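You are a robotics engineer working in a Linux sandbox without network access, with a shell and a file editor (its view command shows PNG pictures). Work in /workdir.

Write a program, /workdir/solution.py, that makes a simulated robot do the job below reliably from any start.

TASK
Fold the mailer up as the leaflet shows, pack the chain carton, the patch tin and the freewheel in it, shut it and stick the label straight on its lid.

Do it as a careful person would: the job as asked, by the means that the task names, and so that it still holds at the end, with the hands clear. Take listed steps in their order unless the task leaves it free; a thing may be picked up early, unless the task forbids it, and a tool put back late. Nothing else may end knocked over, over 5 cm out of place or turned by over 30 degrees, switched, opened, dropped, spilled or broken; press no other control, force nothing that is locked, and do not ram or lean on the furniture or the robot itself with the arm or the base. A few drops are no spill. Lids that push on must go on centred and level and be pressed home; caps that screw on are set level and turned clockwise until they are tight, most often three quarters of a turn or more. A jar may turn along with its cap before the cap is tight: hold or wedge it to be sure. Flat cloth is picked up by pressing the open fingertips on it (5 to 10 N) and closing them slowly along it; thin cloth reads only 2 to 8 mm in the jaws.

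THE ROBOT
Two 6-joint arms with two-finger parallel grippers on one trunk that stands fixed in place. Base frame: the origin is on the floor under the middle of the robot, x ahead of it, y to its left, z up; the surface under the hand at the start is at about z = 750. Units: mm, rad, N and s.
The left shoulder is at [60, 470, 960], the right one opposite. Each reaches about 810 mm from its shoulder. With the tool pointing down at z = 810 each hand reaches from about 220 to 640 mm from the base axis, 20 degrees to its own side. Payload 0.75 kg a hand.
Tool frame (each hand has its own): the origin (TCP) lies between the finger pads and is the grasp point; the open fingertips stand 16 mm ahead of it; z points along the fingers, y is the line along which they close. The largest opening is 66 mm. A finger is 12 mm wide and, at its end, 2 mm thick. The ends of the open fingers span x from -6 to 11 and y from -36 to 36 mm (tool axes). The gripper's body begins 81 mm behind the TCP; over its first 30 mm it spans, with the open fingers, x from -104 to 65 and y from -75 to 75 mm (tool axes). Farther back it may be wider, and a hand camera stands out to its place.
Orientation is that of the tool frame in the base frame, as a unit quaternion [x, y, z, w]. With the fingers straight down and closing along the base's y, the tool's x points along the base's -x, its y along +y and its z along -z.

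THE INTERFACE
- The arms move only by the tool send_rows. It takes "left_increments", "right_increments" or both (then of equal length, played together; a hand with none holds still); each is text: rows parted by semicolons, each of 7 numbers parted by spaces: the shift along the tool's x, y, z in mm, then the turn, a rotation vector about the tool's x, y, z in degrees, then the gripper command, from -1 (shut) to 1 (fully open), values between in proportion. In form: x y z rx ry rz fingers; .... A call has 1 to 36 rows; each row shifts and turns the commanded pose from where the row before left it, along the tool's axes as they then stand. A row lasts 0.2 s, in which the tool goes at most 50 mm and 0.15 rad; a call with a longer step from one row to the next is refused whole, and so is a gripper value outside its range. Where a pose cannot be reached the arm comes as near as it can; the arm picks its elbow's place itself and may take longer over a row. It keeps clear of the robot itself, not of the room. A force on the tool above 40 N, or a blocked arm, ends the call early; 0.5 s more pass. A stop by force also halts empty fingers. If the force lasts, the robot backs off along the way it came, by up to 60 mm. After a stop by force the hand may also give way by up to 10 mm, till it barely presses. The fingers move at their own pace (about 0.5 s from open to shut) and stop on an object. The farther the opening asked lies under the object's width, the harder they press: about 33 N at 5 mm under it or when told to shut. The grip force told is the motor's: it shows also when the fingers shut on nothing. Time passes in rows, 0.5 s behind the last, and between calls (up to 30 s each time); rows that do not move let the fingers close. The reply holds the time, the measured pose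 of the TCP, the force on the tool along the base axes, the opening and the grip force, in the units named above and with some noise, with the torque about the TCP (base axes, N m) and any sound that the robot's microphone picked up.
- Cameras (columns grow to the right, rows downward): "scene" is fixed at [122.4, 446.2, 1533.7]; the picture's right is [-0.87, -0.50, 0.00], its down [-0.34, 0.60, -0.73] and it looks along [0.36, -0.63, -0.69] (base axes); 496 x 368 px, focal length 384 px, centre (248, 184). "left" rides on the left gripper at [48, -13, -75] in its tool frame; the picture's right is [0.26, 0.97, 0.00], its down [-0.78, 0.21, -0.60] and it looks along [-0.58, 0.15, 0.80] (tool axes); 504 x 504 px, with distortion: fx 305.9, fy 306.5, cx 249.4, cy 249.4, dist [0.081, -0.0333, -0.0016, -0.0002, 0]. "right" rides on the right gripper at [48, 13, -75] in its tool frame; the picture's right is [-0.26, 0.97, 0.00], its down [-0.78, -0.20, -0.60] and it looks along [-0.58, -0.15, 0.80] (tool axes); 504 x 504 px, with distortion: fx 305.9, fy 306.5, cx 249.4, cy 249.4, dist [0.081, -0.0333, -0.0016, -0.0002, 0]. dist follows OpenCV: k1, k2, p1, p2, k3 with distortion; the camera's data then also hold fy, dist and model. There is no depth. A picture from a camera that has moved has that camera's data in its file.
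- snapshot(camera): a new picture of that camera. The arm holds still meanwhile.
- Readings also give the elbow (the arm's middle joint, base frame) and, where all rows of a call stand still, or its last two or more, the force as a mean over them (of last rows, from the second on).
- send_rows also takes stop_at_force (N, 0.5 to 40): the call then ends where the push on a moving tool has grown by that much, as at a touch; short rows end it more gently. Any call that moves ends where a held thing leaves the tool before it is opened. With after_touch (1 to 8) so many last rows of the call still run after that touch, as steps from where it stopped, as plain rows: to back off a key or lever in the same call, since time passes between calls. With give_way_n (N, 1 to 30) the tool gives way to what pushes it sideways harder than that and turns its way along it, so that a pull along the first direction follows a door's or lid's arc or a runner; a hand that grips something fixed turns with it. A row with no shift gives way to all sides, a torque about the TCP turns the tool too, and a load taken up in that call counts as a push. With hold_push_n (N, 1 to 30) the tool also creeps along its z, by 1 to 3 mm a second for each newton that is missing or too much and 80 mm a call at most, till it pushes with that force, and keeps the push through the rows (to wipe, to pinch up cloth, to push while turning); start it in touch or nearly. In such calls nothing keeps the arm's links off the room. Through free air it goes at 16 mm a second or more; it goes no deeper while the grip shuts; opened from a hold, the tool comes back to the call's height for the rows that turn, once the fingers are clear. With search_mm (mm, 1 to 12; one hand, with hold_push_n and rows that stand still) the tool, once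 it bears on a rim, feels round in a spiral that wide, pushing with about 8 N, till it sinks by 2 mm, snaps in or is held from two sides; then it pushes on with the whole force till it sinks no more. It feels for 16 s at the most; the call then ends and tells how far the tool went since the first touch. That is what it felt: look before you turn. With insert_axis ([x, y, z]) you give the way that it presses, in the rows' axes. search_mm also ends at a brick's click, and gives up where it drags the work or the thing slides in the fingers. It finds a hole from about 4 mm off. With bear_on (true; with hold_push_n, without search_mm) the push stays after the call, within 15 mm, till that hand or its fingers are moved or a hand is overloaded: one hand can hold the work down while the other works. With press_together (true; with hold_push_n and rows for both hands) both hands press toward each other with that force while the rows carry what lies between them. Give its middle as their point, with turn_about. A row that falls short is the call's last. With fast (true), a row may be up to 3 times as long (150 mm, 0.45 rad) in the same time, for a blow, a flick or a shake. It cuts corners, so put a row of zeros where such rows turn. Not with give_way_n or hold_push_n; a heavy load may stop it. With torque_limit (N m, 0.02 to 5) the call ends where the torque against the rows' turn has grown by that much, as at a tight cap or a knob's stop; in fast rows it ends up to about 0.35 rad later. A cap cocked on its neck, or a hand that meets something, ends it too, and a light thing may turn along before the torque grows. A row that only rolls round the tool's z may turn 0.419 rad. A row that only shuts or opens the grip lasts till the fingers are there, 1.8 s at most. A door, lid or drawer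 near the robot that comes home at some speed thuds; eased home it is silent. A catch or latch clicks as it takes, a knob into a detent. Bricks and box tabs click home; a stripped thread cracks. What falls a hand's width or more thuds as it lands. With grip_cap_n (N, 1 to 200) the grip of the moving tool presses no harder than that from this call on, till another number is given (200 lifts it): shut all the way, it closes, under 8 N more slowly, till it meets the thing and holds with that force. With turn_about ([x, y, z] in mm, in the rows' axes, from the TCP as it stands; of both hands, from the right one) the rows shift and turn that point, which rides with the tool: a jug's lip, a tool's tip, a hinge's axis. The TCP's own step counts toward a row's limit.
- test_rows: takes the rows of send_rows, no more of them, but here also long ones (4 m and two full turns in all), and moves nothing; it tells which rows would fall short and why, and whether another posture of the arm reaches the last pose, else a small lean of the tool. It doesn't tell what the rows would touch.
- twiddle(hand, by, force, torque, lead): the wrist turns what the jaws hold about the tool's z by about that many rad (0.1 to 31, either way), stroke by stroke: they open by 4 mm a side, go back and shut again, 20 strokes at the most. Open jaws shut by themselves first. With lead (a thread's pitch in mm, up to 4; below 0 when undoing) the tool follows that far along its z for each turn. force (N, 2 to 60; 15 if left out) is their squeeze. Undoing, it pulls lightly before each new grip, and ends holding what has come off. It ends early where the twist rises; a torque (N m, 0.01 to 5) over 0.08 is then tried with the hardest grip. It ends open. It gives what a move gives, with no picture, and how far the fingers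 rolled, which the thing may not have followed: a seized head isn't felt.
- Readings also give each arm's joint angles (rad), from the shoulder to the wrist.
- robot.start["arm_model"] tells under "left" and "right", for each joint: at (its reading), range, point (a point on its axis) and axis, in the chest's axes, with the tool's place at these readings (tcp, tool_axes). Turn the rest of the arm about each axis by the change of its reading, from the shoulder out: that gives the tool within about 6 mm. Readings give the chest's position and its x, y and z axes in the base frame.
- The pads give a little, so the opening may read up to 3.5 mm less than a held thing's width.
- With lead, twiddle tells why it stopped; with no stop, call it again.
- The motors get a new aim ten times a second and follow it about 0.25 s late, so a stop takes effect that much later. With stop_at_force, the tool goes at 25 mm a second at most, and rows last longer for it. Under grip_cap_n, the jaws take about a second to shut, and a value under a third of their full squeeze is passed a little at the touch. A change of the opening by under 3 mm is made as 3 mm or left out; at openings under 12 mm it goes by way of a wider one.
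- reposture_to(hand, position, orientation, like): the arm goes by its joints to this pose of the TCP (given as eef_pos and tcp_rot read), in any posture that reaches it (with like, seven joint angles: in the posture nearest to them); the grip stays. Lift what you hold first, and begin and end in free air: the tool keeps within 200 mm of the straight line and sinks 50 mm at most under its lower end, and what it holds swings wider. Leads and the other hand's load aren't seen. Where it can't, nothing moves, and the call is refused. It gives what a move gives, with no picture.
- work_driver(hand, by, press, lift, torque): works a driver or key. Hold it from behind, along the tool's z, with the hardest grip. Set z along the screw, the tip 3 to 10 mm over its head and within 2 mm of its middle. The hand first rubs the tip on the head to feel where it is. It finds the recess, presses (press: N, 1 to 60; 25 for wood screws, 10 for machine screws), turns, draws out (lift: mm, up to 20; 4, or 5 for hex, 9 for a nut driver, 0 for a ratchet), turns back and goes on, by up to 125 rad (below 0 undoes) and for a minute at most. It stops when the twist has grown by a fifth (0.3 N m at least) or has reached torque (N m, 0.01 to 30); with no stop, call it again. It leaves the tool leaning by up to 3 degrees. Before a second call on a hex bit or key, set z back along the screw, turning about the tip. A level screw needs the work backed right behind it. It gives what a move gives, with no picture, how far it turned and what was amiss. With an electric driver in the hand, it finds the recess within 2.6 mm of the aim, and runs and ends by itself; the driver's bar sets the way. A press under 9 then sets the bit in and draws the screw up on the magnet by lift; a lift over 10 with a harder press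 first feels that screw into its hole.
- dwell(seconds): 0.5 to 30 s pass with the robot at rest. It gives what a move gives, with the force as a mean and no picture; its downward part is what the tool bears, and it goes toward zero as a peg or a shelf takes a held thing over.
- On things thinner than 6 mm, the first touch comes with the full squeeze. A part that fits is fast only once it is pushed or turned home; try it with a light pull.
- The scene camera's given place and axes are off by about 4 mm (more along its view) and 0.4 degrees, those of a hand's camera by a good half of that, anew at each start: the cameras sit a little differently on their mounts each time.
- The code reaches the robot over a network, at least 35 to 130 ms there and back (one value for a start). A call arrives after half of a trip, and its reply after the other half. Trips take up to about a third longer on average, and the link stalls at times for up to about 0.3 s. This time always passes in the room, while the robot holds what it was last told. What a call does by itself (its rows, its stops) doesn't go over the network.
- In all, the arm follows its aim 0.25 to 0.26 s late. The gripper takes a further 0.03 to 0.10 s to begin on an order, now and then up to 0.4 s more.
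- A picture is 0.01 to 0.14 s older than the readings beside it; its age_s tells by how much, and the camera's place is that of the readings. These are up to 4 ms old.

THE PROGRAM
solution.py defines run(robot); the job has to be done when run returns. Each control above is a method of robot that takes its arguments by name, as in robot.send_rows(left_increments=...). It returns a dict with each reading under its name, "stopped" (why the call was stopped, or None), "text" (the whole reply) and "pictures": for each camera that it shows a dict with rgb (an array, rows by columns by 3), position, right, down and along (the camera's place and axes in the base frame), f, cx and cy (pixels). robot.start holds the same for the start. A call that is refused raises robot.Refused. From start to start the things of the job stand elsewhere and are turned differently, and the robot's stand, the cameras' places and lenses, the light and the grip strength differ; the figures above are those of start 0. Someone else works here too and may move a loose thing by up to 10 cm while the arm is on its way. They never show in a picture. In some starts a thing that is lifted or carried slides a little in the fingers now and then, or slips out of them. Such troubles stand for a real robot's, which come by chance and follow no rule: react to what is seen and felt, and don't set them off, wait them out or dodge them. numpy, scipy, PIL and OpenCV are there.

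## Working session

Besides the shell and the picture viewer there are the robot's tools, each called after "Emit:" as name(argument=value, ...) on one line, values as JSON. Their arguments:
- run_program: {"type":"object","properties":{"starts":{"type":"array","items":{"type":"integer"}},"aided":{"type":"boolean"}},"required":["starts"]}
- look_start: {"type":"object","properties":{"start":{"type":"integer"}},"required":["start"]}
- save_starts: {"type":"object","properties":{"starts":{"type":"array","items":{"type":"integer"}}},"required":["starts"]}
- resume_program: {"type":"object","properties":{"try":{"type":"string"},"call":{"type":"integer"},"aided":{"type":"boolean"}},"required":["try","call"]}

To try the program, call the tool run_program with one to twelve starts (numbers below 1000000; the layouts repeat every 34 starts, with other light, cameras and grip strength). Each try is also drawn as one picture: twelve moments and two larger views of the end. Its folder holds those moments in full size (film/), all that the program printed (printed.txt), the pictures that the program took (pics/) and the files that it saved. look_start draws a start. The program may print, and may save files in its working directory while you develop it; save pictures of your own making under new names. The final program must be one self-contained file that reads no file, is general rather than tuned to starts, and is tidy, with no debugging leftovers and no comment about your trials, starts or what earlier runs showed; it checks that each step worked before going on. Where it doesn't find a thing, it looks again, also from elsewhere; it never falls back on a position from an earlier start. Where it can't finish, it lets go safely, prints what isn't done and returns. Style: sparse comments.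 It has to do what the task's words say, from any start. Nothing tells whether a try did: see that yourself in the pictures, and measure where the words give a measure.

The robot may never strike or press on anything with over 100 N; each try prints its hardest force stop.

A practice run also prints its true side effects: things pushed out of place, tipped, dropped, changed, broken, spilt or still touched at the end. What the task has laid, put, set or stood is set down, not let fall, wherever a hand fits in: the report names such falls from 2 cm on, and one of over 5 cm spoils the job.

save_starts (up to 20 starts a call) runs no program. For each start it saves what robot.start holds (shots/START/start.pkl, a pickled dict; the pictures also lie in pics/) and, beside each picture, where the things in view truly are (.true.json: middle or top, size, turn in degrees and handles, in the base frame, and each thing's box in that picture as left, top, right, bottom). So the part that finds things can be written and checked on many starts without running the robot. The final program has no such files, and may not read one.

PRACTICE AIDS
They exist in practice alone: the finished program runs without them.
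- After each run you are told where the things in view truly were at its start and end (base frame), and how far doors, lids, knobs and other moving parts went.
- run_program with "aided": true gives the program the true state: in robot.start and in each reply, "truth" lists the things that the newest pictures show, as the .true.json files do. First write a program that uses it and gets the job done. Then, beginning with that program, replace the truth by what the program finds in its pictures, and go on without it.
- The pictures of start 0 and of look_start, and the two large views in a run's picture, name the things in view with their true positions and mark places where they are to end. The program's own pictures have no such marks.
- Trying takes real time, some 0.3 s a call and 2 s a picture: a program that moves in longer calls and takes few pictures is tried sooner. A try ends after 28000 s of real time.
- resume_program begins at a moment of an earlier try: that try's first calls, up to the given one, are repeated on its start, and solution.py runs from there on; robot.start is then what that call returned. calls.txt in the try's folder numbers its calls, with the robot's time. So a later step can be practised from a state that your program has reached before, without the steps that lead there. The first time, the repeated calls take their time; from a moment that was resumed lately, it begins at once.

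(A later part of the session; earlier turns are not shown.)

```bash
cd /workdir && cat src/a_core.py src/b_flat.py
```

```text
import re
from collections import namedtuple
from contextlib import suppress
from functools import cached_property
from itertools import product

import cv2
import numpy as np
from scipy.ndimage import gaussian_filter1d
from scipy.optimize import least_squares
from scipy.spatial.transform import Rotation as Rot

TABLE = 750.0
HANDS = ('left', 'right')
SIDE = {'left': -1, 'right': 1}
JOINTS = [0, 1, 3, 4, 5, 6]
EX, EY, EZ = np.eye(3)


class Failed(Exception):
    pass


def vec(*v):
    return np.array(v, float)


def unit(v):
    v = np.asarray(v, float)
    return v / np.linalg.norm(v)


def sind(deg):
    return np.sin(np.radians(deg))


def cosd(deg):
    return np.cos(np.radians(deg))


def expm(w):
    a = np.sqrt(w @ w)
    if a < 1e-12:
        return np.eye(3)
    x, y, z = w / a
    K = np.array([[0, -z, y], [z, 0, -x], [-y, x, 0]])
    return np.eye(3) + np.sin(a) * K + (1 - np.cos(a)) * K @ K


def logm(R):
    return Rot.from_matrix(R).as_rotvec()


def rot(axis, deg):
    return expm(unit(axis) * np.radians(deg))


def frame(z, y):
    z = unit(z)
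    y = unit(np.asarray(y, float) - z * np.dot(y, z))
    return np.column_stack([np.cross(y, z), y, z])


def cross(a, b):
    return a[..., [1, 2, 0]] * b[..., [2, 0, 1]] - a[..., [2, 0, 1]] * b[..., [1, 2, 0]]


DOWN = frame(-EZ, EY)
TIP = vec(4.7, 0, 16)
# The gripper's bulk behind its fingertips, as boxes in the tool's axes
BULK = np.array([((-25, -76, -117), (21, 76, -90)), ((-120, -23, -157), (-70, 23, -110)),
                 ((-80, -38, -215), (30, 38, -117)), ((20, -28, -112), (64, 28, -88))], float)
TRUNK_EDGE = np.array([(x, y, z) for x, z in ((178, 838), (178, 808), (148, 838)) for y in range(-600, 600, 12)], float)


def gap(p, R, points):
    """The least distance of points from the bulk of a hand at a pose."""
    local = ((points - p) @ R)[:, None]
    return np.linalg.norm(local - np.clip(local, BULK[:, 0], BULK[:, 1]), axis=2).min()


class Arm:
    """Kinematics of one arm. Poses are those of the point between the fingertips."""
    STIFFNESS = vec(150, 320, 330, 50, 115, 30) * 1000

    def __init__(self, name, start):
        self.name = name
        m = start['arm_model'][name]
        self.at = np.array(m['at'])[JOINTS]
        self.limits = np.array(m['range'])[JOINTS]
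        self.axes = np.array([unit(m['axis'][j]) for j in JOINTS])
        self.points = np.array(m['point'])[JOINTS] + vec(0, 0, round(start['chest position'][2]))
        self.tcp = np.array(m['tcp']) + vec(0, 0, round(start['chest position'][2]))
        self.tool = Rot.from_matrix(np.array(m['tool_axes']).T).as_matrix()
        self.offset = np.zeros(6)
        self.mount = np.zeros(6)
        self.balance = np.ones(3)
        self.read(start)
        self.opening = 66.0
        self.settle()

    def settle(self):
        """Take the measured pose as the commanded one."""
        self.cmd, self.push = self.raw, np.zeros(3)
        self.goal = self.q.copy()
        self.lag = np.zeros(6)

    def stall(self):
        """Take it that the command has stopped short where the arm is."""
        self.goal = self.q.copy()
        self.cmd = self.fk(self.q - self.lag)[:2]

    def fk(self, q):
        R, t = np.eye(3), np.zeros(3)
        axes, points = np.empty((6, 3)), np.empty((6, 3))
        for j in range(6):
            axes[j], points[j] = R @ self.axes[j], R @ self.points[j] + t
            Q = expm(axes[j] * (q[j] - self.at[j]))
            R, t = Q @ R, Q @ (t - points[j]) + points[j]
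        p = R @ self.tcp + t
        return p, R @ self.tool, cross(axes, p - points).T, axes.T

    def true(self, q):
        p, R, Jp, Jr = self.fk(q + self.offset)
        return p + R @ TIP, R, Jp + cross(Jr.T, R @ TIP).T, Jr

    def ik(self, p, R, q):
        q = q.copy()
        for _ in range(40):
            p0, R0, Jp, Jr = self.true(q)
            e = np.r_[p - p0, 200 * logm(R @ R0.T)]
            if np.abs(e).max() < .02:
                break
            J = np.vstack([Jp, 200 * Jr])
            d = np.linalg.solve(J.T @ J + np.eye(6), J.T @ e)
            q += d * min(1, .3 / np.abs(d).max())
        return q, np.abs(e).max()

    def posture(self, p, R):
        """Joint angles for a pose, with the elbow up and the wrist unflipped; None if out of reach."""
        for roll in (0, 2, -2):
            q, miss = self.ik(p, R, vec(np.arctan2(*(p - self.points[0])[1::-1]), .4, 1.3, 0, 1.2, roll))
            if q[4] < 0:
                q[3:] = q[3] + np.pi, -q[4], q[5] + np.pi
            q[3:] = (q[3:] + np.pi) % (2 * np.pi) - np.pi
            if miss < 1 and self.margin(q) > 0:
                return q
        return None

    def margin(self, q):
        """How far the joints are from their limits, less a little for safety."""
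        return min((q - self.limits[:, 0]).min(), (self.limits[:, 1] - q).min()) - .03

    def read(self, reply):
        n = self.name
        self.raw = np.array(reply[n + '_eef_pos']), Rot.from_quat(reply[n + '_tcp_rot']).as_matrix()
        q = np.array(reply[n + '_joint angles'])[JOINTS]
        p, _, Jp, _ = self.fk(q)
        self.q = q + Jp.T @ np.linalg.solve(Jp @ Jp.T + 3e3 * np.eye(3), self.raw[0] - p)
        self.width = reply[n + '_gripper_width']
        self.force = np.array(reply[n + '_force'])

    @property
    def pose(self):
        return self.true(self.q)[:2]

    @property
    def aim(self):
        return self.true(self.goal)[:2]

    def friction(self, q):
        """How far the joints rest off their command after turning up and after turning down."""
        p, R = self.fk(q)[:2]
        reach = np.linalg.norm((p - 200 * R[:, 2] - self.points[1])[:2]) - 450
        return vec(-2.5, -11 + .028 * reach, -8, -2, 0, -3) / 1000, vec(2.5, 27 + .075 * reach, 7.5, 2, 7, 3) / 1000

    def trim(self, gain):
        """Put a miss in free air down to the command, so that the next row makes up for it."""
        p0, R0 = self.fk(self.goal)[:2]
        p1, R1 = self.fk(self.goal + gain * (self.q - self.goal))[:2]
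        self.cmd = self.cmd[0] + p1 - p0, R1 @ R0.T @ self.cmd[1]

    def row(self, q, opening, push):
        """One row towards joint angles q, leading each joint by its friction and by what it takes to push."""
        lo, hi = self.friction(q)
        self.lag = np.clip(self.lag - (q - self.goal) * (hi - lo) / .004, lo, hi)
        self.goal, self.opening, self.push = q, opening, push
        p1, R1 = self.fk(q - self.lag + push @ self.true(q)[2] / self.STIFFNESS)[:2]
        p0, R0 = self.cmd
        shift, turn = R0.T @ (p1 - p0), logm(R0.T @ R1)
        shift *= min(1, 49.5 / max(np.linalg.norm(shift), 1e-9))
        turn *= min(1, .148 / max(np.linalg.norm(turn), 1e-9))
        row = np.round(np.r_[shift, np.degrees(turn), opening / 33 - 1], 3)
        self.cmd = p0 + R0 @ row[:3], R0 @ expm(np.radians(row[3:6]))
        return ' '.join('%.3f' % x for x in row)


def camera_pose(pic):
    R = np.column_stack([pic['right'], pic['down'], pic['along']])
    return np.array(pic['position'], float), Rot.from_matrix(R).as_matrix()


def project(pic, X, pose):
    c = (np.asarray(X, float) - pose[0]) @ pose[1]
    z = np.maximum(c[..., 2], 1e-3)
    x, y = c[..., 0] / z, c[..., 1] / z
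    if 'dist' in pic:
        k1, k2, p1, p2, k3 = pic['dist']
        r2 = np.minimum(x * x + y * y, 2.0)
        k = 1 + k1 * r2 + k2 * r2 ** 2 + k3 * r2 ** 3
        x, y = x * k + 2 * p1 * x * y + p2 * (r2 + 2 * x * x), y * k + p1 * (r2 + 2 * y * y) + 2 * p2 * x * y
    return np.clip(np.stack([pic['f'] * x + pic['cx'], pic.get('fy', pic['f']) * y + pic['cy']], -1), -9999, 9999)


def sample(img, px):
    px = px.astype(np.float32)
    shape = px.shape[:-1]
    px = px.reshape(shape[0], -1, 2)
    return cv2.remap(img, px[..., 0], px[..., 1], cv2.INTER_LINEAR).reshape(shape + img.shape[2:])


def nudge(pose, x):
    return pose[0] + x[:3], expm(x[3:6]) @ pose[1]


# The flat blank in its own frame: x to the right, y towards the lid, in mm.
CARD = 2.6
HALF_OUTLINE = [
    (0, 287.3), (58, 287.3), (63, 286), (70.5, 281.5), (76.5, 273), (77.5, 255), (77.5, 230.5), (82.5, 230), (82.5, 223),
    (136.3, 204.3), (136.3, 169.5), (126, 154), (115, 139), (104, 129), (93, 123.5), (82.5, 121.5), (82.5, 120),
    (90.3, 120), (90.3, 118), (118.5, 116), (142.5, 102), (142.5, 63), (139.5, 60), (139.5, 58), (156.3, 58), (156.3, 54),
    (163, 53.5), (224.3, 50.5), (224.3, -50.5), (163, -53.5), (156.3, -54), (156.3, -58), (139.5, -58), (139.5, -60),
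    (142.5, -63), (142.5, -102), (118.5, -116), (90.3, -118), (90.3, -119.3), (10.5, -119.3), (7.4, -111.9), (0, -108.8)]
OUTLINE = np.array(HALF_OUTLINE + [(-u, v) for u, v in HALF_OUTLINE[-2:0:-1]], float)
RIM, CUT, CREASE = 0, 1, 2


def flat_marks():
    lines = [(a, b, RIM) for a, b in zip(OUTLINE, np.roll(OUTLINE, -1, 0))]
    for s in (-1, 1):
        for t in (-1, 1):
            lines += [((87 * s, 19 * t), (87 * s, 40.5 * t), CUT), ((95 * s, 59 * t), (137 * s, 59 * t), CUT),
                      ((90 * s, 64 * t), (90 * s, 114 * t), CREASE)]
        lines.append(((81.8 * s, 128), (81.8 * s, 220), CREASE))
    lines += [((-75, v), (75, v), CREASE) for v in (-56.5, 56.5, 119.4, 229.1)]
    marks = []
    for a, b, kind in lines:
        a, d = np.array(a, float), np.subtract(b, a)
        length = np.linalg.norm(d)
        n, d = int(length / 7), d / length
        marks += [(*(a + d * (2 + (i + .5) / n * (length - 4))), -d[1], d[0], kind) for i in range(n)]
    marks = np.array(marks)
    return marks[:, :2], marks[:, 2:4], marks[:, 4].astype(int)


MARKS, MARK_NORMALS, MARK_KINDS = flat_marks()


class Place:
    """A frame that lies on the table."""

    def __init__(self, x, y, yaw):
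        self.xyt = vec(x, y, yaw)
        self.origin, self.R = vec(x, y, TABLE), expm(EZ * yaw)

    def __call__(self, p):
        return self.origin + np.asarray(p, float) @ self.R.T

    def flat(self, uv, z=CARD):
        return self.origin + uv @ self.R[:, :2].T + EZ * z

    def local(self, p):
        return (p - self.origin) @ self.R


def card_contrast(pic):
    """Log brightness in which card stands out from wood, and where either is in view."""
    rgb = pic['rgb'].astype(np.float32) + 8
    soft = cv2.GaussianBlur(rgb, (0, 0), 1.5)
    brown = ((np.log(soft[..., 0] / soft[..., 2]) > .24) & (soft[..., 0] > 60)).astype(np.uint8)
    brown = cv2.morphologyEx(brown, cv2.MORPH_CLOSE, np.ones((9, 9), np.uint8))
    brown = cv2.erode(brown, np.ones((5, 5), np.uint8), borderValue=0)
    return np.log(rgb[..., 2] * .7 + rgb[..., 1] * .3), brown.astype(np.float32)


def search_blank(pic, pose, guess, reach, turn, count=1):
    """The likeliest places of the flat blank round a guess, by its outline."""
    grey, usable = card_contrast(pic)
    res, k = 3.0, int(reach / 3)
    axis = np.arange(-110 - k, 111 + k) * res
    px = project(pic, guess.flat(np.stack(np.meshgrid(axis, axis), -1)), pose)
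    seen = cv2.erode((sample(usable, px) > .99).astype(np.uint8), np.ones((3, 3), np.uint8))
    gy, gx = np.gradient(sample(cv2.GaussianBlur(grey, (0, 0), 1.0), px))
    weight = seen / (np.hypot(gx, gy) + .05)
    gx, gy = (cv2.GaussianBlur(g * weight, (0, 0), 1.5) for g in (gx, gy))
    found = []
    for a in np.radians(np.arange(-turn, turn + .1, 2)):
        R = expm(EZ * a)[:2, :2]
        cells = np.round(MARKS[MARK_KINDS == RIM] @ R.T / res).astype(int) + 110
        score = np.zeros((2 * k + 1, 2 * k + 1), np.float32)
        for (i, j), n in zip(cells, MARK_NORMALS[MARK_KINDS == RIM] @ R.T):
            score -= gx[j:j + 2 * k + 1, i:i + 2 * k + 1] * n[0] + gy[j:j + 2 * k + 1, i:i + 2 * k + 1] * n[1]
        j, i = np.unravel_index(score.argmax(), score.shape)
        found.append((score[j, i], Place(*guess.flat(vec(i - k, j - k) * res)[:2], guess.xyt[2] + a)))
    return [place for _, place in sorted(found, key=lambda f: -f[0])[:count]]


def fit_camera(pic, pose, place, radii=(14, 10, 6, 4, 3, 2.5)):
    """The camera pose that puts the blank's lines on those in the picture, its weight, and the share that fits."""
    grey, usable = card_contrast(pic)
    grey = cv2.GaussianBlur(grey, (0, 0), .7)
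    along = MARK_NORMALS[:, ::-1] * [1, -1]
    origin, rows = pose[0], np.arange(len(MARKS))
    for radius in radii:
        s = np.linspace(-1, 1, 41) * (radius + 3)
        ds = s[1] - s[0]
        uv = (MARKS[:, None, None] + s[:, None, None] * MARK_NORMALS[:, None, None]
              + np.linspace(-2.5, 2.5, 5)[:, None] * along[:, None, None])
        px = project(pic, place.flat(uv), pose)
        profile, seen = sample(grey, px).mean(2), sample(usable, px).min(2) > .9
        step = -gaussian_filter1d(profile, .8 / ds, order=1, mode='nearest') / ds
        line = gaussian_filter1d(profile, 1.5 / ds, order=2, mode='nearest', truncate=6) / ds ** 2 * 2
        r = np.where((MARK_KINDS == RIM)[:, None], step, line) * (np.abs(s) <= radius) * seen
        k = np.clip(r.argmax(1), 1, len(s) - 2)
        a, b, c = r[rows, k - 1], r[rows, k], r[rows, k + 1]
        seen = seen[:, 14:27].all(1)
        good = (a > 0) & (c > 0) & (b > np.where(MARK_KINDS == CREASE, .008, .025)) & seen
        good &= (MARK_KINDS != CREASE) | (radius < 7)
        if good.sum() < 20:
            return pose, np.zeros((6, 6)), 0, 0.0
        offset = s[k] + ds * .5 * (a - c) / np.minimum(a - 2 * b + c, -1e-9)
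        X = place.flat(MARKS[good])
        hit = project(pic, place.flat((MARKS + offset[:, None] * MARK_NORMALS)[good]), pose)
        t = project(pic, place.flat((MARKS + along)[good]), pose) - project(pic, X, pose)
        normal = t[:, ::-1] * [1, -1] / np.maximum(np.linalg.norm(t, axis=1), 1e-9)[:, None]
        fit = least_squares(
            lambda x: np.r_[((project(pic, X, nudge(pose, x)) - hit) * normal).sum(1), (pose[0] + x[:3] - origin) / 60],
            np.zeros(6), x_scale=[1, 1, 1, .003, .003, .003], loss='cauchy', f_scale=radius / 5, max_nfev=15)
        pose = nudge(pose, fit.x)
    fitting = int((np.abs(fit.fun[:-3]) < .8).sum())
    return pose, fit.jac.T @ fit.jac, fitting, fitting / seen.sum()
```

```bash
cd /workdir && cat src/c_bot.py src/d_box.py src/e_eye.py
```

```text
FINGER = np.array([(x, y, -back) for back, xs, ys in ((0, (-5, 5), (0, 2)), (16, (-11, 10), (1, 8)), (78, (-34, 32), (6, 32)))
                   for x in xs for y in ys], float)
FINGER_COLOUR = vec(42, 39, 35)
OPEN_FINGERS = np.vstack([(FINGER + 33 * EY) * [1, s, 1] for s in (-1, 1)])


class View:
    """A picture together with the readings at its time."""

    def __init__(self, pic, arm=None):
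        self.pic, self.arm = pic, arm
        if arm:
            self.pic = {**pic, 'rgb': pic['rgb'] * arm.balance}
            self.q, self.width = arm.q.copy(), arm.width
            p, R = camera_pose(pic)
            self.eye = arm.raw[1].T @ (p - arm.raw[0]) - TIP, arm.raw[1].T @ R

    @property
    def pose(self):
        if not self.arm:
            return camera_pose(self.pic)
        p, R = self.arm.true(self.q)[:2]
        c, C = nudge(self.arm.eye, self.arm.mount)
        return p + R @ c, R @ C

    @cached_property
    def fingers(self):
        mask = np.zeros(self.pic['rgb'].shape[:2], np.uint8)
        for s in (-1, 1) if self.arm else ():
            px = project(self.pic, (FINGER + EY * self.width / 2) * [1, s, 1], self.eye)
            cv2.fillConvexPoly(mask, cv2.convexHull(px.astype(np.int32)), 1)
        return mask

    @cached_property
    def free(self):
        """Where the hand's own fingers don't hide the view."""
        return cv2.erode(np.pad(1 - self.fingers[2:-2, 2:-2], 2), np.ones((9, 9), np.uint8))

    def white_balance(self):
        """The gains that give the grey fingers their usual colour."""
        colours = self.pic['rgb'][cv2.erode(self.fingers, np.ones((15, 15), np.uint8)) > 0]
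        return FINGER_COLOUR / colours[colours.sum(1) <= np.percentile(colours.sum(1), 60)].mean(0)

    @cached_property
    def logs(self):
        return np.log(cv2.GaussianBlur(self.pic['rgb'].astype(np.float32), (0, 0), .7) + 10)

    def flatten(self, image, points):
        """An image's values at a grid of points in the room; NaN where they aren't in view."""
        px = project(self.pic, points, self.pose)
        return np.where(sample(self.free, px) > 0, sample(image.astype(np.float32), px), np.nan)


class Bot:
    def __init__(self, robot):
        self.robot, self.reply, self.clicks, self.busy = robot, robot.start, 0, HANDS
        self.arms = {h: Arm(h, robot.start) for h in HANDS}
        for h, arm in self.arms.items():
            view = View(robot.start['pictures'][h], arm)
            arm.eye, arm.balance = view.eye, view.white_balance()

    def update(self, reply):
        self.reply = reply
        self.clicks += ''.join(re.findall(r'heard:.*', reply.get('text', ''))).count('click')
        for arm in self.arms.values():
            arm.read(reply)

    def look(self, camera):
        return View(self.robot.snapshot(camera=camera)['pictures'][camera], self.arms.get(camera))

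    def move(self, speed=25, turn=6.5, rest=0, options=None, **ways):
        """Play ways of (point, orientation, opening, push) for one hand or both; speed is in mm a row."""
        count = max(len(w) for w in ways.values())
        plans = {h: self.plan((*self.arms[h].aim, self.arms[h].opening, self.arms[h].push), way, count) for h, way in ways.items()}
        steps = np.max([self.steps(plan, speed, turn) for plan in plans.values()], 0)
        paths = {h: self.follow(self.arms[h], self.arms[h].goal, plan, steps) for h, plan in plans.items()}
        self.play({h: p + p[-1:] * rest for h, p in paths.items()}, options)

    def go(self, speed=40, turn=7.5, **ways):
        """A move that ends in free air."""
        self.move(speed, turn, 1, **ways)
        for h in ways:
            self.arms[h].trim(.7)

    def swing(self, **goals):
        """Go by the joints to the given angles."""
        paths = {}
        for h, stops in goals.items():
            arm = self.arms[h]
            q0, paths[h] = arm.goal, []
            for q1 in map(np.array, stops):
                paths[h] += [(q, arm.opening, 0 * EZ) for q in self.by_joints(arm, q0, q1)]
                q0 = q1
        count = max(len(p) for p in paths.values()) + 1
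        self.play({h: p + p[-1:] * (count - len(p)) for h, p in paths.items()})

    def hop(self, height, avoid=None, **goals):
        """Go to poses (point, orientation, opening) by way of a height over the table, or higher to pass over points."""
        paths = {}
        for h, (p, R, opening) in goals.items():
            arm = self.arms[h]
            for level in TABLE + np.arange(height, height + 151, 25):
                over = np.r_[p[:2], max(p[2], level)]
                q = arm.posture(over, R)
                if q is None:
                    raise Failed('the %s hand cannot reach %s' % (h, np.round(over)))
                rise, across = self.rise(arm, level), []
                lowest = min(over[2], max(arm.aim[0][2], level))
                for x in self.by_joints(arm, rise[-1][0], q):
                    at, axes = arm.true(x)[:2]
                    across.append((arm.ik(at + EZ * max(lowest - at[2], 0), axes, x)[0], opening, 0 * EZ))
                if avoid is None or min(gap(*arm.true(x)[:2], avoid) for x, _, _ in across) > 12:
                    break
            paths[h] = rise + across + self.line(arm, across[-1], [(p,)], 25)
        count = max(len(p) for p in paths.values()) + 1
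        self.play({h: p + p[-1:] * (count - len(p)) for h, p in paths.items()})
        for h in goals:
            self.arms[h].trim(.7)

    def rise(self, arm, level):
        """Straight up, or somewhat towards the shoulder where the arm is stretched out."""
        p = arm.aim[0]
        for back in (0, 30, 60, 90):
            up = p + EZ * max(level - p[2], 0) + back * unit((arm.points[0] - p) * [1, 1, 0])
            with suppress(Failed):
                return self.line(arm, (arm.goal, arm.opening, arm.push), [(None, None, None, 0 * EZ), (up,)], 30)
        raise Failed('the %s hand cannot rise' % arm.name)

    def line(self, arm, first, way, speed):
        plan = self.plan((*arm.true(first[0])[:2], *first[1:]), way, len(way))
        return self.follow(arm, first[0], plan, self.steps(plan, speed, 7.5))

    @staticmethod
    def plan(first, way, count):
        plan = [first]
        for i in range(count):
            given = (*way[i], None, None, None) if i < len(way) else (None,) * 4
            plan.append(tuple(old if new is None else new for old, new in zip(plan[-1], given)))
        return plan

    @staticmethod
    def steps(plan, speed, turn):
        return [max(1, int(np.ceil(max(np.linalg.norm(p1 - p0) / speed, np.degrees(np.linalg.norm(logm(R1 @ R0.T))) / turn,
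                                       np.linalg.norm(f1 - f0) / 3) - .05)))
                for (p0, R0, _, f0), (p1, R1, _, f1) in zip(plan, plan[1:])]

    @staticmethod
    def follow(arm, q, plan, steps):
        path, least = [], min(arm.margin(q) - .002, 0)
        for (p0, R0, w0, f0), (p1, R1, w1, f1), n in zip(plan, plan[1:], steps):
            turn = logm(R1 @ R0.T)
            for f in np.arange(1, n + 1) / n:
                q, miss = arm.ik(p0 + (p1 - p0) * f, expm(turn * f) @ R0, q)
                q[5] -= np.clip(q[5] - np.clip(q[5], *arm.limits[5] + [.04, -.04]), -.12, .12)
                if miss > 1 or arm.margin(q) < least:
                    raise Failed('the %s hand cannot reach %s %s' % (arm.name, np.round(p0 + (p1 - p0) * f), np.round(q, 2)))
                path.append((q, w0 + (w1 - w0) * f, f0 + (f1 - f0) * f))
        return path

    @staticmethod
    def by_joints(arm, q0, q1):
        poses = [arm.fk(q0 + (q1 - q0) * f)[:2] for f in np.linspace(0, 1, 7)]
        n = int(6 * max(max(np.linalg.norm(b[0] - a[0]) / 45, np.linalg.norm(logm(b[1] @ a[1].T)) / .14)
                        for a, b in zip(poses, poses[1:]))) + 1
        return [q0 + (q1 - q0) * (i + 1) / n for i in range(n)]

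    def play(self, paths, options=None):
        """Send the rows. After a jolt on a hand that only holds, or a row that falls a little short, the rest still runs."""
        self.busy = list(paths)
        holding = {h: (arm.goal, arm.opening, arm.push) for h, arm in self.arms.items() if h not in paths}
        while any(paths.values()):
            rows = {h + '_increments': '; '.join(self.arms[h].row(*x) for x in p[:36]) for h, p in paths.items()}
            try:
                self.update(self.robot.send_rows(**rows, **(options or {})))
            except self.robot.Refused as refusal:
                for h in paths:
                    self.arms[h].stall()
                raise Failed(refusal)
            why, done = self.reply['stopped'], 36
            short = re.search(r'out of reach.*?row (\d+).*?short by ([\d.]+)', self.reply.get('text', ''))
            if why:
                jolted = [h for h in holding if re.search(r'%s hand\): the (force|held)' % h, why)]
                for h in [*paths, *jolted] if 'left the tool' in why else HANDS:
                    self.arms[h].settle()
                if not jolted and 'left the tool' not in why:
                    raise Failed(why)
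                done = int(re.search(r'row (\d+)', why).group(1)) - len(jolted)
                paths = {**paths, **{h: [holding.pop(h)] * max(map(len, paths.values())) for h in jolted}}
            elif short:
                for h in paths:
                    self.arms[h].stall()
                if float(short.group(2)) > 6:
                    raise Failed('a hand is stopped short of its aim')
                done = int(short.group(1))
            paths = {h: p[done:] for h, p in paths.items()}

    def aim_camera(self, hand, target, along, distance, heading):
        """The hand's pose from which its camera looks along a direction at a target."""
        c, C = self.arms[hand].eye
        R = frame(along, heading) @ C.T
        return target - unit(along) * distance - R @ c, R


def calibrate(shots, place):
    """Fit the arms' reading errors and the blank's place to camera poses (view, pose, weight) in the blank's frame."""
    arms = list({view.arm for view, _, _ in shots})
    spread = np.r_[.025, .012, .012, .07, .04, .07, [2.0] * 3, [.004] * 3]
    floor = np.diag(vec(.4, .4, .4, .0012, .0012, .0012) ** 2)
    whiten = [np.linalg.cholesky(np.linalg.inv(np.linalg.inv(w) + floor)).T for _, _, w in shots]

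    def residuals(x):
        at = Place(*(place.xyt + x[:3] * [1, 1, .005]))
        for i, arm in enumerate(arms):
            arm.offset, arm.mount = (x[3 + 12 * i:15 + 12 * i] * spread).reshape(2, 6)
        out = [x[3:]]
        for arm in arms:
            q = next(view.q for view, _, _ in shots if view.arm is arm)
            out.append((arm.fk(q + arm.offset)[0] - arm.fk(q)[0]) / 6)
        for (view, (c, C), _), W in zip(shots, whiten):
            p, R = view.pose
            out.append(W @ np.r_[at.local(p) - c, logm(at.R.T @ R @ C.T)])
        return np.concatenate(out)

    fit = least_squares(residuals, np.zeros(3 + 12 * len(arms)), loss='soft_l1', f_scale=2.5)
    return Place(*(place.xyt + fit.x[:3] * [1, 1, .005])), residuals(fit.x)[15 * len(arms):].reshape(-1, 6)


def measure_blank(view, guess, reach, turn):
    """(view, camera pose in the blank's frame, weight) and the blank's rough place, or None if it isn't seen."""
    pose, home, best = view.pose, Place(0, 0, 0), None
    for place in search_blank(view.pic, pose, guess, reach, turn, 3):
        (c, C), weight, count, share = fit_camera(view.pic, (home(place.local(pose[0])), place.R.T @ pose[1]), home)
        if count > 70 and share > .55 and (not best or count > best[0]):
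            best = count, (view, (home.local(c), C), weight), place
            if share > .75:
                break
    return best and best[1:]


def locate(shot):
    """The blank's place from one camera pose in its frame."""
    view, (c, C), _ = shot
    p, R = view.pose
    yaw = logm(R @ C.T)[2]
    return Place(*(p - expm(EZ * yaw) @ c)[:2], yaw)


def mailer_panels():
    """name: (parent, point on the crease, direction away from the crease, outline in the flat blank)"""
    def both(half):
        return half + [(-u, v) for u, v in half[::-1]]

    panels = {
        'base': (None, (0, 56.5), (0, 1), both([(93.3, -56.5), (93.3, 56.5)])),
        'front': ('base', (0, -56.5), (0, -1), both([(4, -109.6), (9, -114), (10.5, -119.3), (90.3, -119.3), (90.3, -56.5)])),
        'back': ('base', (0, 56.5), (0, 1), both([(90.3, 56.5), (90.3, 119.4)])),
        'lid': ('back', (0, 119.4), (0, 1), both([(82.3, 119.4), (82.3, 229.1)])),
        'flap': ('lid', (0, 229.1), (0, 1), both([(77.5, 229.1), (77.5, 255), (76.5, 273), (70.5, 281.5), (60, 287.3)]))}
    ear = [(90, 60), (139.5, 60), (142.5, 63), (142.5, 102), (118.5, 116), (90, 118)]
    sides = {
        'front ear': ('front', 90, [(u, -v) for u, v in ear]),
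        'back ear': ('back', 90, ear),
        'outer': ('base', 93.3, [(93.3, -58), (156.3, -58), (156.3, 58), (93.3, 58)]),
        'top': ('outer', 156.3, [(156.3, -54), (163.1, -53.5), (163.1, 53.5), (156.3, 54)]),
        'inner': ('top', 163.1, [(163.1, -53.5), (224.3, -50.5), (224.3, 50.5), (163.1, 53.5)]),
        'wing': ('lid', 82, [(82, 121.5), (93, 123.5), (104, 129), (115, 139), (136.3, 169.5), (136.3, 204.3), (82, 223)])}
    for h, s in SIDE.items():
        for name, (parent, crease, outline) in sides.items():
            parent = h + ' ' + parent if parent in sides else parent
            panels[h + ' ' + name] = parent, (crease * s, 0), (s, 0), [(u * s, v) for u, v in outline]
    return {name: (parent, vec(*at, CARD / 2), vec(*away, 0), np.array(outline, float))
            for name, (parent, at, away, outline) in panels.items()}


PANELS = mailer_panels()


def panel_frames(place, folds):
    """For each panel (t, R), so that t + R @ p is where the point p of the flat blank lies. Folds are in degrees."""
    frames = {None: (place.origin, place.R)}
    for name, (parent, at, away, _) in PANELS.items():
        t, R = frames[parent]
        Q = R @ rot(np.cross(away, EZ), folds.get(name, 0))
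        frames[name] = t + R @ at - Q @ at, Q
    return frames


def panel_edges():
    """Points along every panel's outline, with their directions; creases count for the panel nearer the base."""
    points, names = [], []
    for name, (parent, at, away, outline) in PANELS.items():
        for a, b in zip(outline, np.roll(outline, -1, 0)):
            length = np.linalg.norm(b - a)
            if length > 9 and not (parent and np.abs(np.array([a, b]) @ away[:2] - at @ away).max() < .1):
                count = int(length / 6)
                points += [(*(a + (b - a) * (i + .5) / count), CARD / 2, *(b - a) / length, 0) for i in range(count)]
                names += [name] * count
    return np.array(points).reshape(-1, 2, 3), np.array(names)


EDGES, EDGE_PANELS = panel_edges()
PANEL_MAP = np.full((620, 620), -1, np.int32)
for number, (*_, corners) in enumerate(PANELS.values()):
    cv2.fillPoly(PANEL_MAP, [np.round(corners + 310).astype(np.int32)], number)


def carried_by(name):
    """A panel and all that hangs on it."""
    return [name] + [n for child, (parent, *_) in PANELS.items() if parent == name for n in carried_by(child)]


def outline_points(place, folds):
    return np.vstack([t + EDGES[EDGE_PANELS == name, 0] @ R.T for name, (t, R) in panel_frames(place, folds).items() if name])


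def visible_edges(eye, place, folds, names):
    """The points and directions of these panels' edges, and which of them no other panel hides."""
    frames = panel_frames(place, folds)
    points, along = [], []
    for name in names:
        t, R = frames[name]
        edges = EDGES[EDGE_PANELS == name]
        points.append(t + edges[:, 0] @ R.T + R[:, 2] * np.sign((eye - t) @ R[:, 2]) * CARD / 2)
        along.append(edges[:, 1] @ R.T)
    points = np.vstack(points)
    open_to_view = np.ones(len(points), bool)
    for number, name in enumerate(PANELS):
        t, R = frames[name]
        a, b = (points - t) @ R, (eye - t) @ R
        share = (CARD / 2 - a[:, 2]) / (b[2] - a[:, 2] + 1e-9)
        i, j = np.clip(np.round(a + share[:, None] * (b - a))[:, :2].T + 310, 0, 619).astype(int)
        open_to_view &= (PANEL_MAP[j, i] != number) | (share * np.linalg.norm(b - a, axis=1) < 3) | (share > 1)
    return points, np.vstack(along), open_to_view


def grid(xs, ys):
    return np.stack(np.meshgrid(xs, ys), -1).astype(float)


def round_rectangle(length, width, *offsets):
    """Pairs of points along a rectangle, each offset outwards from it."""
    pairs = []
    for n, half in ((vec(1, 0), (length / 2, width / 2)), (vec(0, 1), (width / 2, length / 2))):
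        for t in np.linspace(5 - half[1], half[1] - 5, int(half[1] / 3)):
            pairs += [[s * (n * (half[0] + d) + n[::-1] * t) for d in pair] for s in (-1, 1) for pair in offsets]
    return np.array(pairs)


def round_circle(*radii):
    return np.array([[r * vec(cosd(a), sind(a)) for r in pair] for a in range(0, 360, 10) for pair in radii])


def coloured(channel, least):
    def mask(logs):
        found = (logs[..., channel] - logs[..., 0] > least) & (logs.argmax(2) == channel)
        return cv2.morphologyEx(found.astype(np.uint8), cv2.MORPH_CLOSE, np.ones((11, 11), np.uint8))
    return mask


def brass(logs):
    return 2 * logs[..., 0] - logs[..., 2]


def white(logs):
    return 2.5 * logs[..., 2]


def bright(logs):
    return 2 * logs[..., 0]


def red(logs):
    return logs[..., 0]


# name: turns to try, then for finding and for fitting: what stands out, and pairs of points where it does and doesn't
PATTERNS = {
    'chain carton': (range(0, 180, 10), coloured(2, .25), round_rectangle(100, 52, (-7, 14)), red, round_rectangle(91, 42.6, (0, -3), (0, 3))),
    'patch tin': (range(0, 180, 10), coloured(1, .22), round_rectangle(70, 40, (-6, 14)), red, round_rectangle(63, 32.8, (0, -3), (0, 3))),
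    'freewheel': ([0], brass, round_circle((21, 28.5), (21, 27)), brass, round_circle((23, 26.5), (19.5, 16))),
    'label': (range(-80, 91, 10), white, round_rectangle(85, 60, (-4, 6)), bright, round_rectangle(85, 60, (-1.5, 1.5)))}


def match(view, image, pairs, plane, reach, turns, step):
    """How well a pattern fits at best in a plane (origin, axes), and its own origin and axes there."""
    k, m = int(reach / step), int(np.linalg.norm(pairs, axis=2).max() / step) + 1
    axis, size, (origin, R) = np.arange(-k - m, k + m + 1) * step, 2 * k + 1, plane
    flat = view.flatten(image, origin + grid(axis, axis) @ R[:, :2].T)
    best = -np.inf, None
    for turn in turns:
        score = np.zeros((size, size), np.float32)
        for (i, j), (a, b) in np.round(pairs @ rot(EZ, turn)[:2, :2].T / step).astype(int) + m:
            score += np.nan_to_num(np.clip(flat[j:j + size, i:i + size] - flat[b:b + size, a:a + size], -1, 1))
        j, i = np.unravel_index(cv2.GaussianBlur(score, (0, 0), 1).argmax(), score.shape)
        if score[j, i] / len(pairs) > best[0]:
            best = score[j, i] / len(pairs), (origin + R @ vec(i - k, j - k, 0) * step, R @ rot(EZ, turn))
    return best


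def find_in_plane(view, name, plane, reach):
    turns, coarse, outline, fine, lines = PATTERNS[name]
    score, plane = match(view, coarse(view.logs), outline, plane, reach, turns, 3)
    if score < .4:
        return 0, plane
    fit, plane = match(view, fine(view.logs), lines, plane, 10, np.arange(-12, 13) if turns[1:] else [0], .7)
    return score + fit, plane


def find_pattern(view, name, z, around, reach):
    """How well a thing whose top is at height z shows in a view, and its place."""
    score, (origin, R) = find_in_plane(view, name, (around((0, 0, z)), around.R), reach)
    return score, Place(*origin[:2], np.arctan2(R[1, 0], R[0, 0]))


def table_colours(views, xs, ys):
    """Warmth and brightness of a grid on the table in each view, measured from those of the wood."""
    points, colours = Place(0, 0, 0).flat(grid(xs, ys), 0), []
    for view in views:
        warmth, blue = (view.flatten(x, points) for x in (view.logs[..., 0] - view.logs[..., 2], view.logs[..., 2]))
        seen = ~np.isnan(blue) & (xs < 600)
        if seen.sum() > 200:
            wood = seen & (warmth > np.percentile(warmth[seen], 80) - .15)
            colours.append((warmth - np.median(warmth[wood]), blue - np.median(blue[wood])))
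    return np.array(colours).swapaxes(0, 1)


def table_end(views, xs, ys):
    """The row of a grid at which the wood ends."""
    warmth, blue = table_colours(views, xs, ys)
    wood, seen = ((np.abs(warmth) < .17) & (blue > -.4)).any(0).sum(1), (~np.isnan(blue)).any(0).sum(1)
    beyond = np.convolve(wood < .25 * seen + 1, np.ones(3))[2:] == 3
    beyond[:wood.argmax()] = False
    return np.append(ys[beyond], ys[-1])[0]


def room_behind(views, things):
    """How far back the table is free of the white leaflet behind the working spot."""
    xs, ys = np.arange(280, 720, 3), np.arange(-105, 280, 3)
    warmth, blue = table_colours(views, xs, ys)
    paper = ((warmth < -.3) & (blue > .5)).any(0) & (ys < 85)[:, None] & (xs > 600)
    for thing in things:
        paper &= np.linalg.norm(grid(xs, ys) - thing.origin[:2], axis=2) > 75
    paper = cv2.morphologyEx(paper.astype(np.uint8), cv2.MORPH_OPEN, np.ones((9, 3), np.uint8))
    return np.append(xs[paper.any(0)], xs[-1])[0]


FOLD_RANGES = {'front': (0, 104), 'back': (0, 100), 'lid': (-51, 94), 'flap': (-15, 121), 'ear': (-45, 130),
               'outer': (0, 91), 'top': (0, 100), 'inner': (0, 100), 'wing': (-15, 130)}


class Edges:
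    """Scores how well an outline in the room lies on the edges in a view."""

    def __init__(self, view, blur=1.0):
        self.pic, self.pose = view.pic, view.pose
        blue, warmth = view.logs[..., 2], view.logs[..., 0] - view.logs[..., 2]
        hand = ((warmth < .2) & (blue < np.log(105))).astype(np.uint8)
        hand = cv2.dilate(cv2.morphologyEx(hand, cv2.MORPH_OPEN, np.ones((7, 7), np.uint8)), np.ones((7, 7), np.uint8))
        self.usable = (view.free * (1 - hand)).astype(np.float32)
        self.slopes = np.dstack([g for x in (blue, 1.5 * warmth) for g in np.gradient(cv2.GaussianBlur(x, (0, 0), blur))]) * blur ** .7

    def score(self, points, along):
        """For arrays (candidate, point, xyz), the score of each point."""
        px = project(self.pic, points, self.pose)
        t = project(self.pic, points + along, self.pose) - px
        t /= np.linalg.norm(t, axis=-1, keepdims=True) + 1e-9
        g = sample(self.slopes, px)
        across = np.hypot(g[..., 0] * t[..., 0] - g[..., 1] * t[..., 1], g[..., 2] * t[..., 0] - g[..., 3] * t[..., 1])
        lengthwise = np.hypot(g[..., 0] * t[..., 1] + g[..., 1] * t[..., 0], g[..., 2] * t[..., 1] + g[..., 3] * t[..., 0])
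        return (across / (across + 2 * lengthwise + .03) - .25) * sample(self.usable, px)


def fit_place(edges, place, folds, names, reach, turn, step):
    """The mailer's best place within a reach and a turn of the given one, and the mean score of the edges in view."""
    k = int(reach / step)
    shifts = np.c_[grid(*[np.arange(-k, k + 1) * step] * 2).reshape(-1, 2), np.zeros((2 * k + 1) ** 2)]
    outlines = []
    for e in edges:
        points, along, seen = visible_edges(e.pose[0], place, folds, names)
        outlines.append((e, points[seen] - place.origin, along[seen]))
    best = -np.inf, place, 0
    for a in np.arange(-int(turn / step * 2), int(turn / step * 2) + 1) * step / 2:
        R = rot(EZ, a).T
        scores = np.hstack([e.score(place.origin + shifts[:, None] + points @ R, along @ R) for e, points, along in outlines])
        i = scores.sum(1).argmax()
        if scores[i].sum() > best[0]:
            best = scores[i].sum(), Place(*(place.xyt + [*shifts[i, :2], np.radians(a)])), scores[i].sum() / ((scores[i] != 0).sum() + 10)
    return best[1:]


def outline_score(edges, place, folds):
    """How much of the mailer's outline shows in the views; lines that fall together in a picture count once."""
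    total = 0
    for e in edges:
        points, along, seen = visible_edges(e.pose[0], place, folds, PANELS)
        points, along = np.vstack([(points + along * d)[seen] for d in (-2, 0, 2)]), np.vstack([along[seen]] * 3)
        _, cell, count = np.unique(project(e.pic, points, e.pose) // 3 @ [1, 20000], return_inverse=True, return_counts=True)
        total += (e.score(points[None], along)[0] / count[cell]).sum()
    return total


def track(views, place, folds, loose, reach):
    """Fit the mailer's place and its loose folds, starting from what is expected; also gives how well the whole fits."""
    coarse, rough, fine = ([Edges(view, blur) for view in views] for blur in (4, 2, 1))
    firm = [name for name in PANELS if not any(name in carried_by(other) for other in loose)]
    if reach > 12:
        place = fit_place(coarse, place, folds, firm, reach, 30, 6)[0]
    place = fit_place(rough, place, folds, firm, 12, 6, 3)[0]
    place = fit_place(fine, place, folds, firm, 3, 1.5, 1)[0]
    found = dict(folds)
    for edges in (rough, rough, fine):
        for name in filter(loose.__contains__, PANELS):
            angles = found[name] + np.arange(-3, 4) if edges is fine else np.arange(*FOLD_RANGES[name.split()[-1]], 3)
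            found[name] = max(angles, key=lambda a: outline_score(edges, place, {**found, name: a}) - min(abs(a - folds[name]) / 5, 4))
    place, score = fit_place(fine, place, found, PANELS, 2, 1, .5)
    return place, found, score
```

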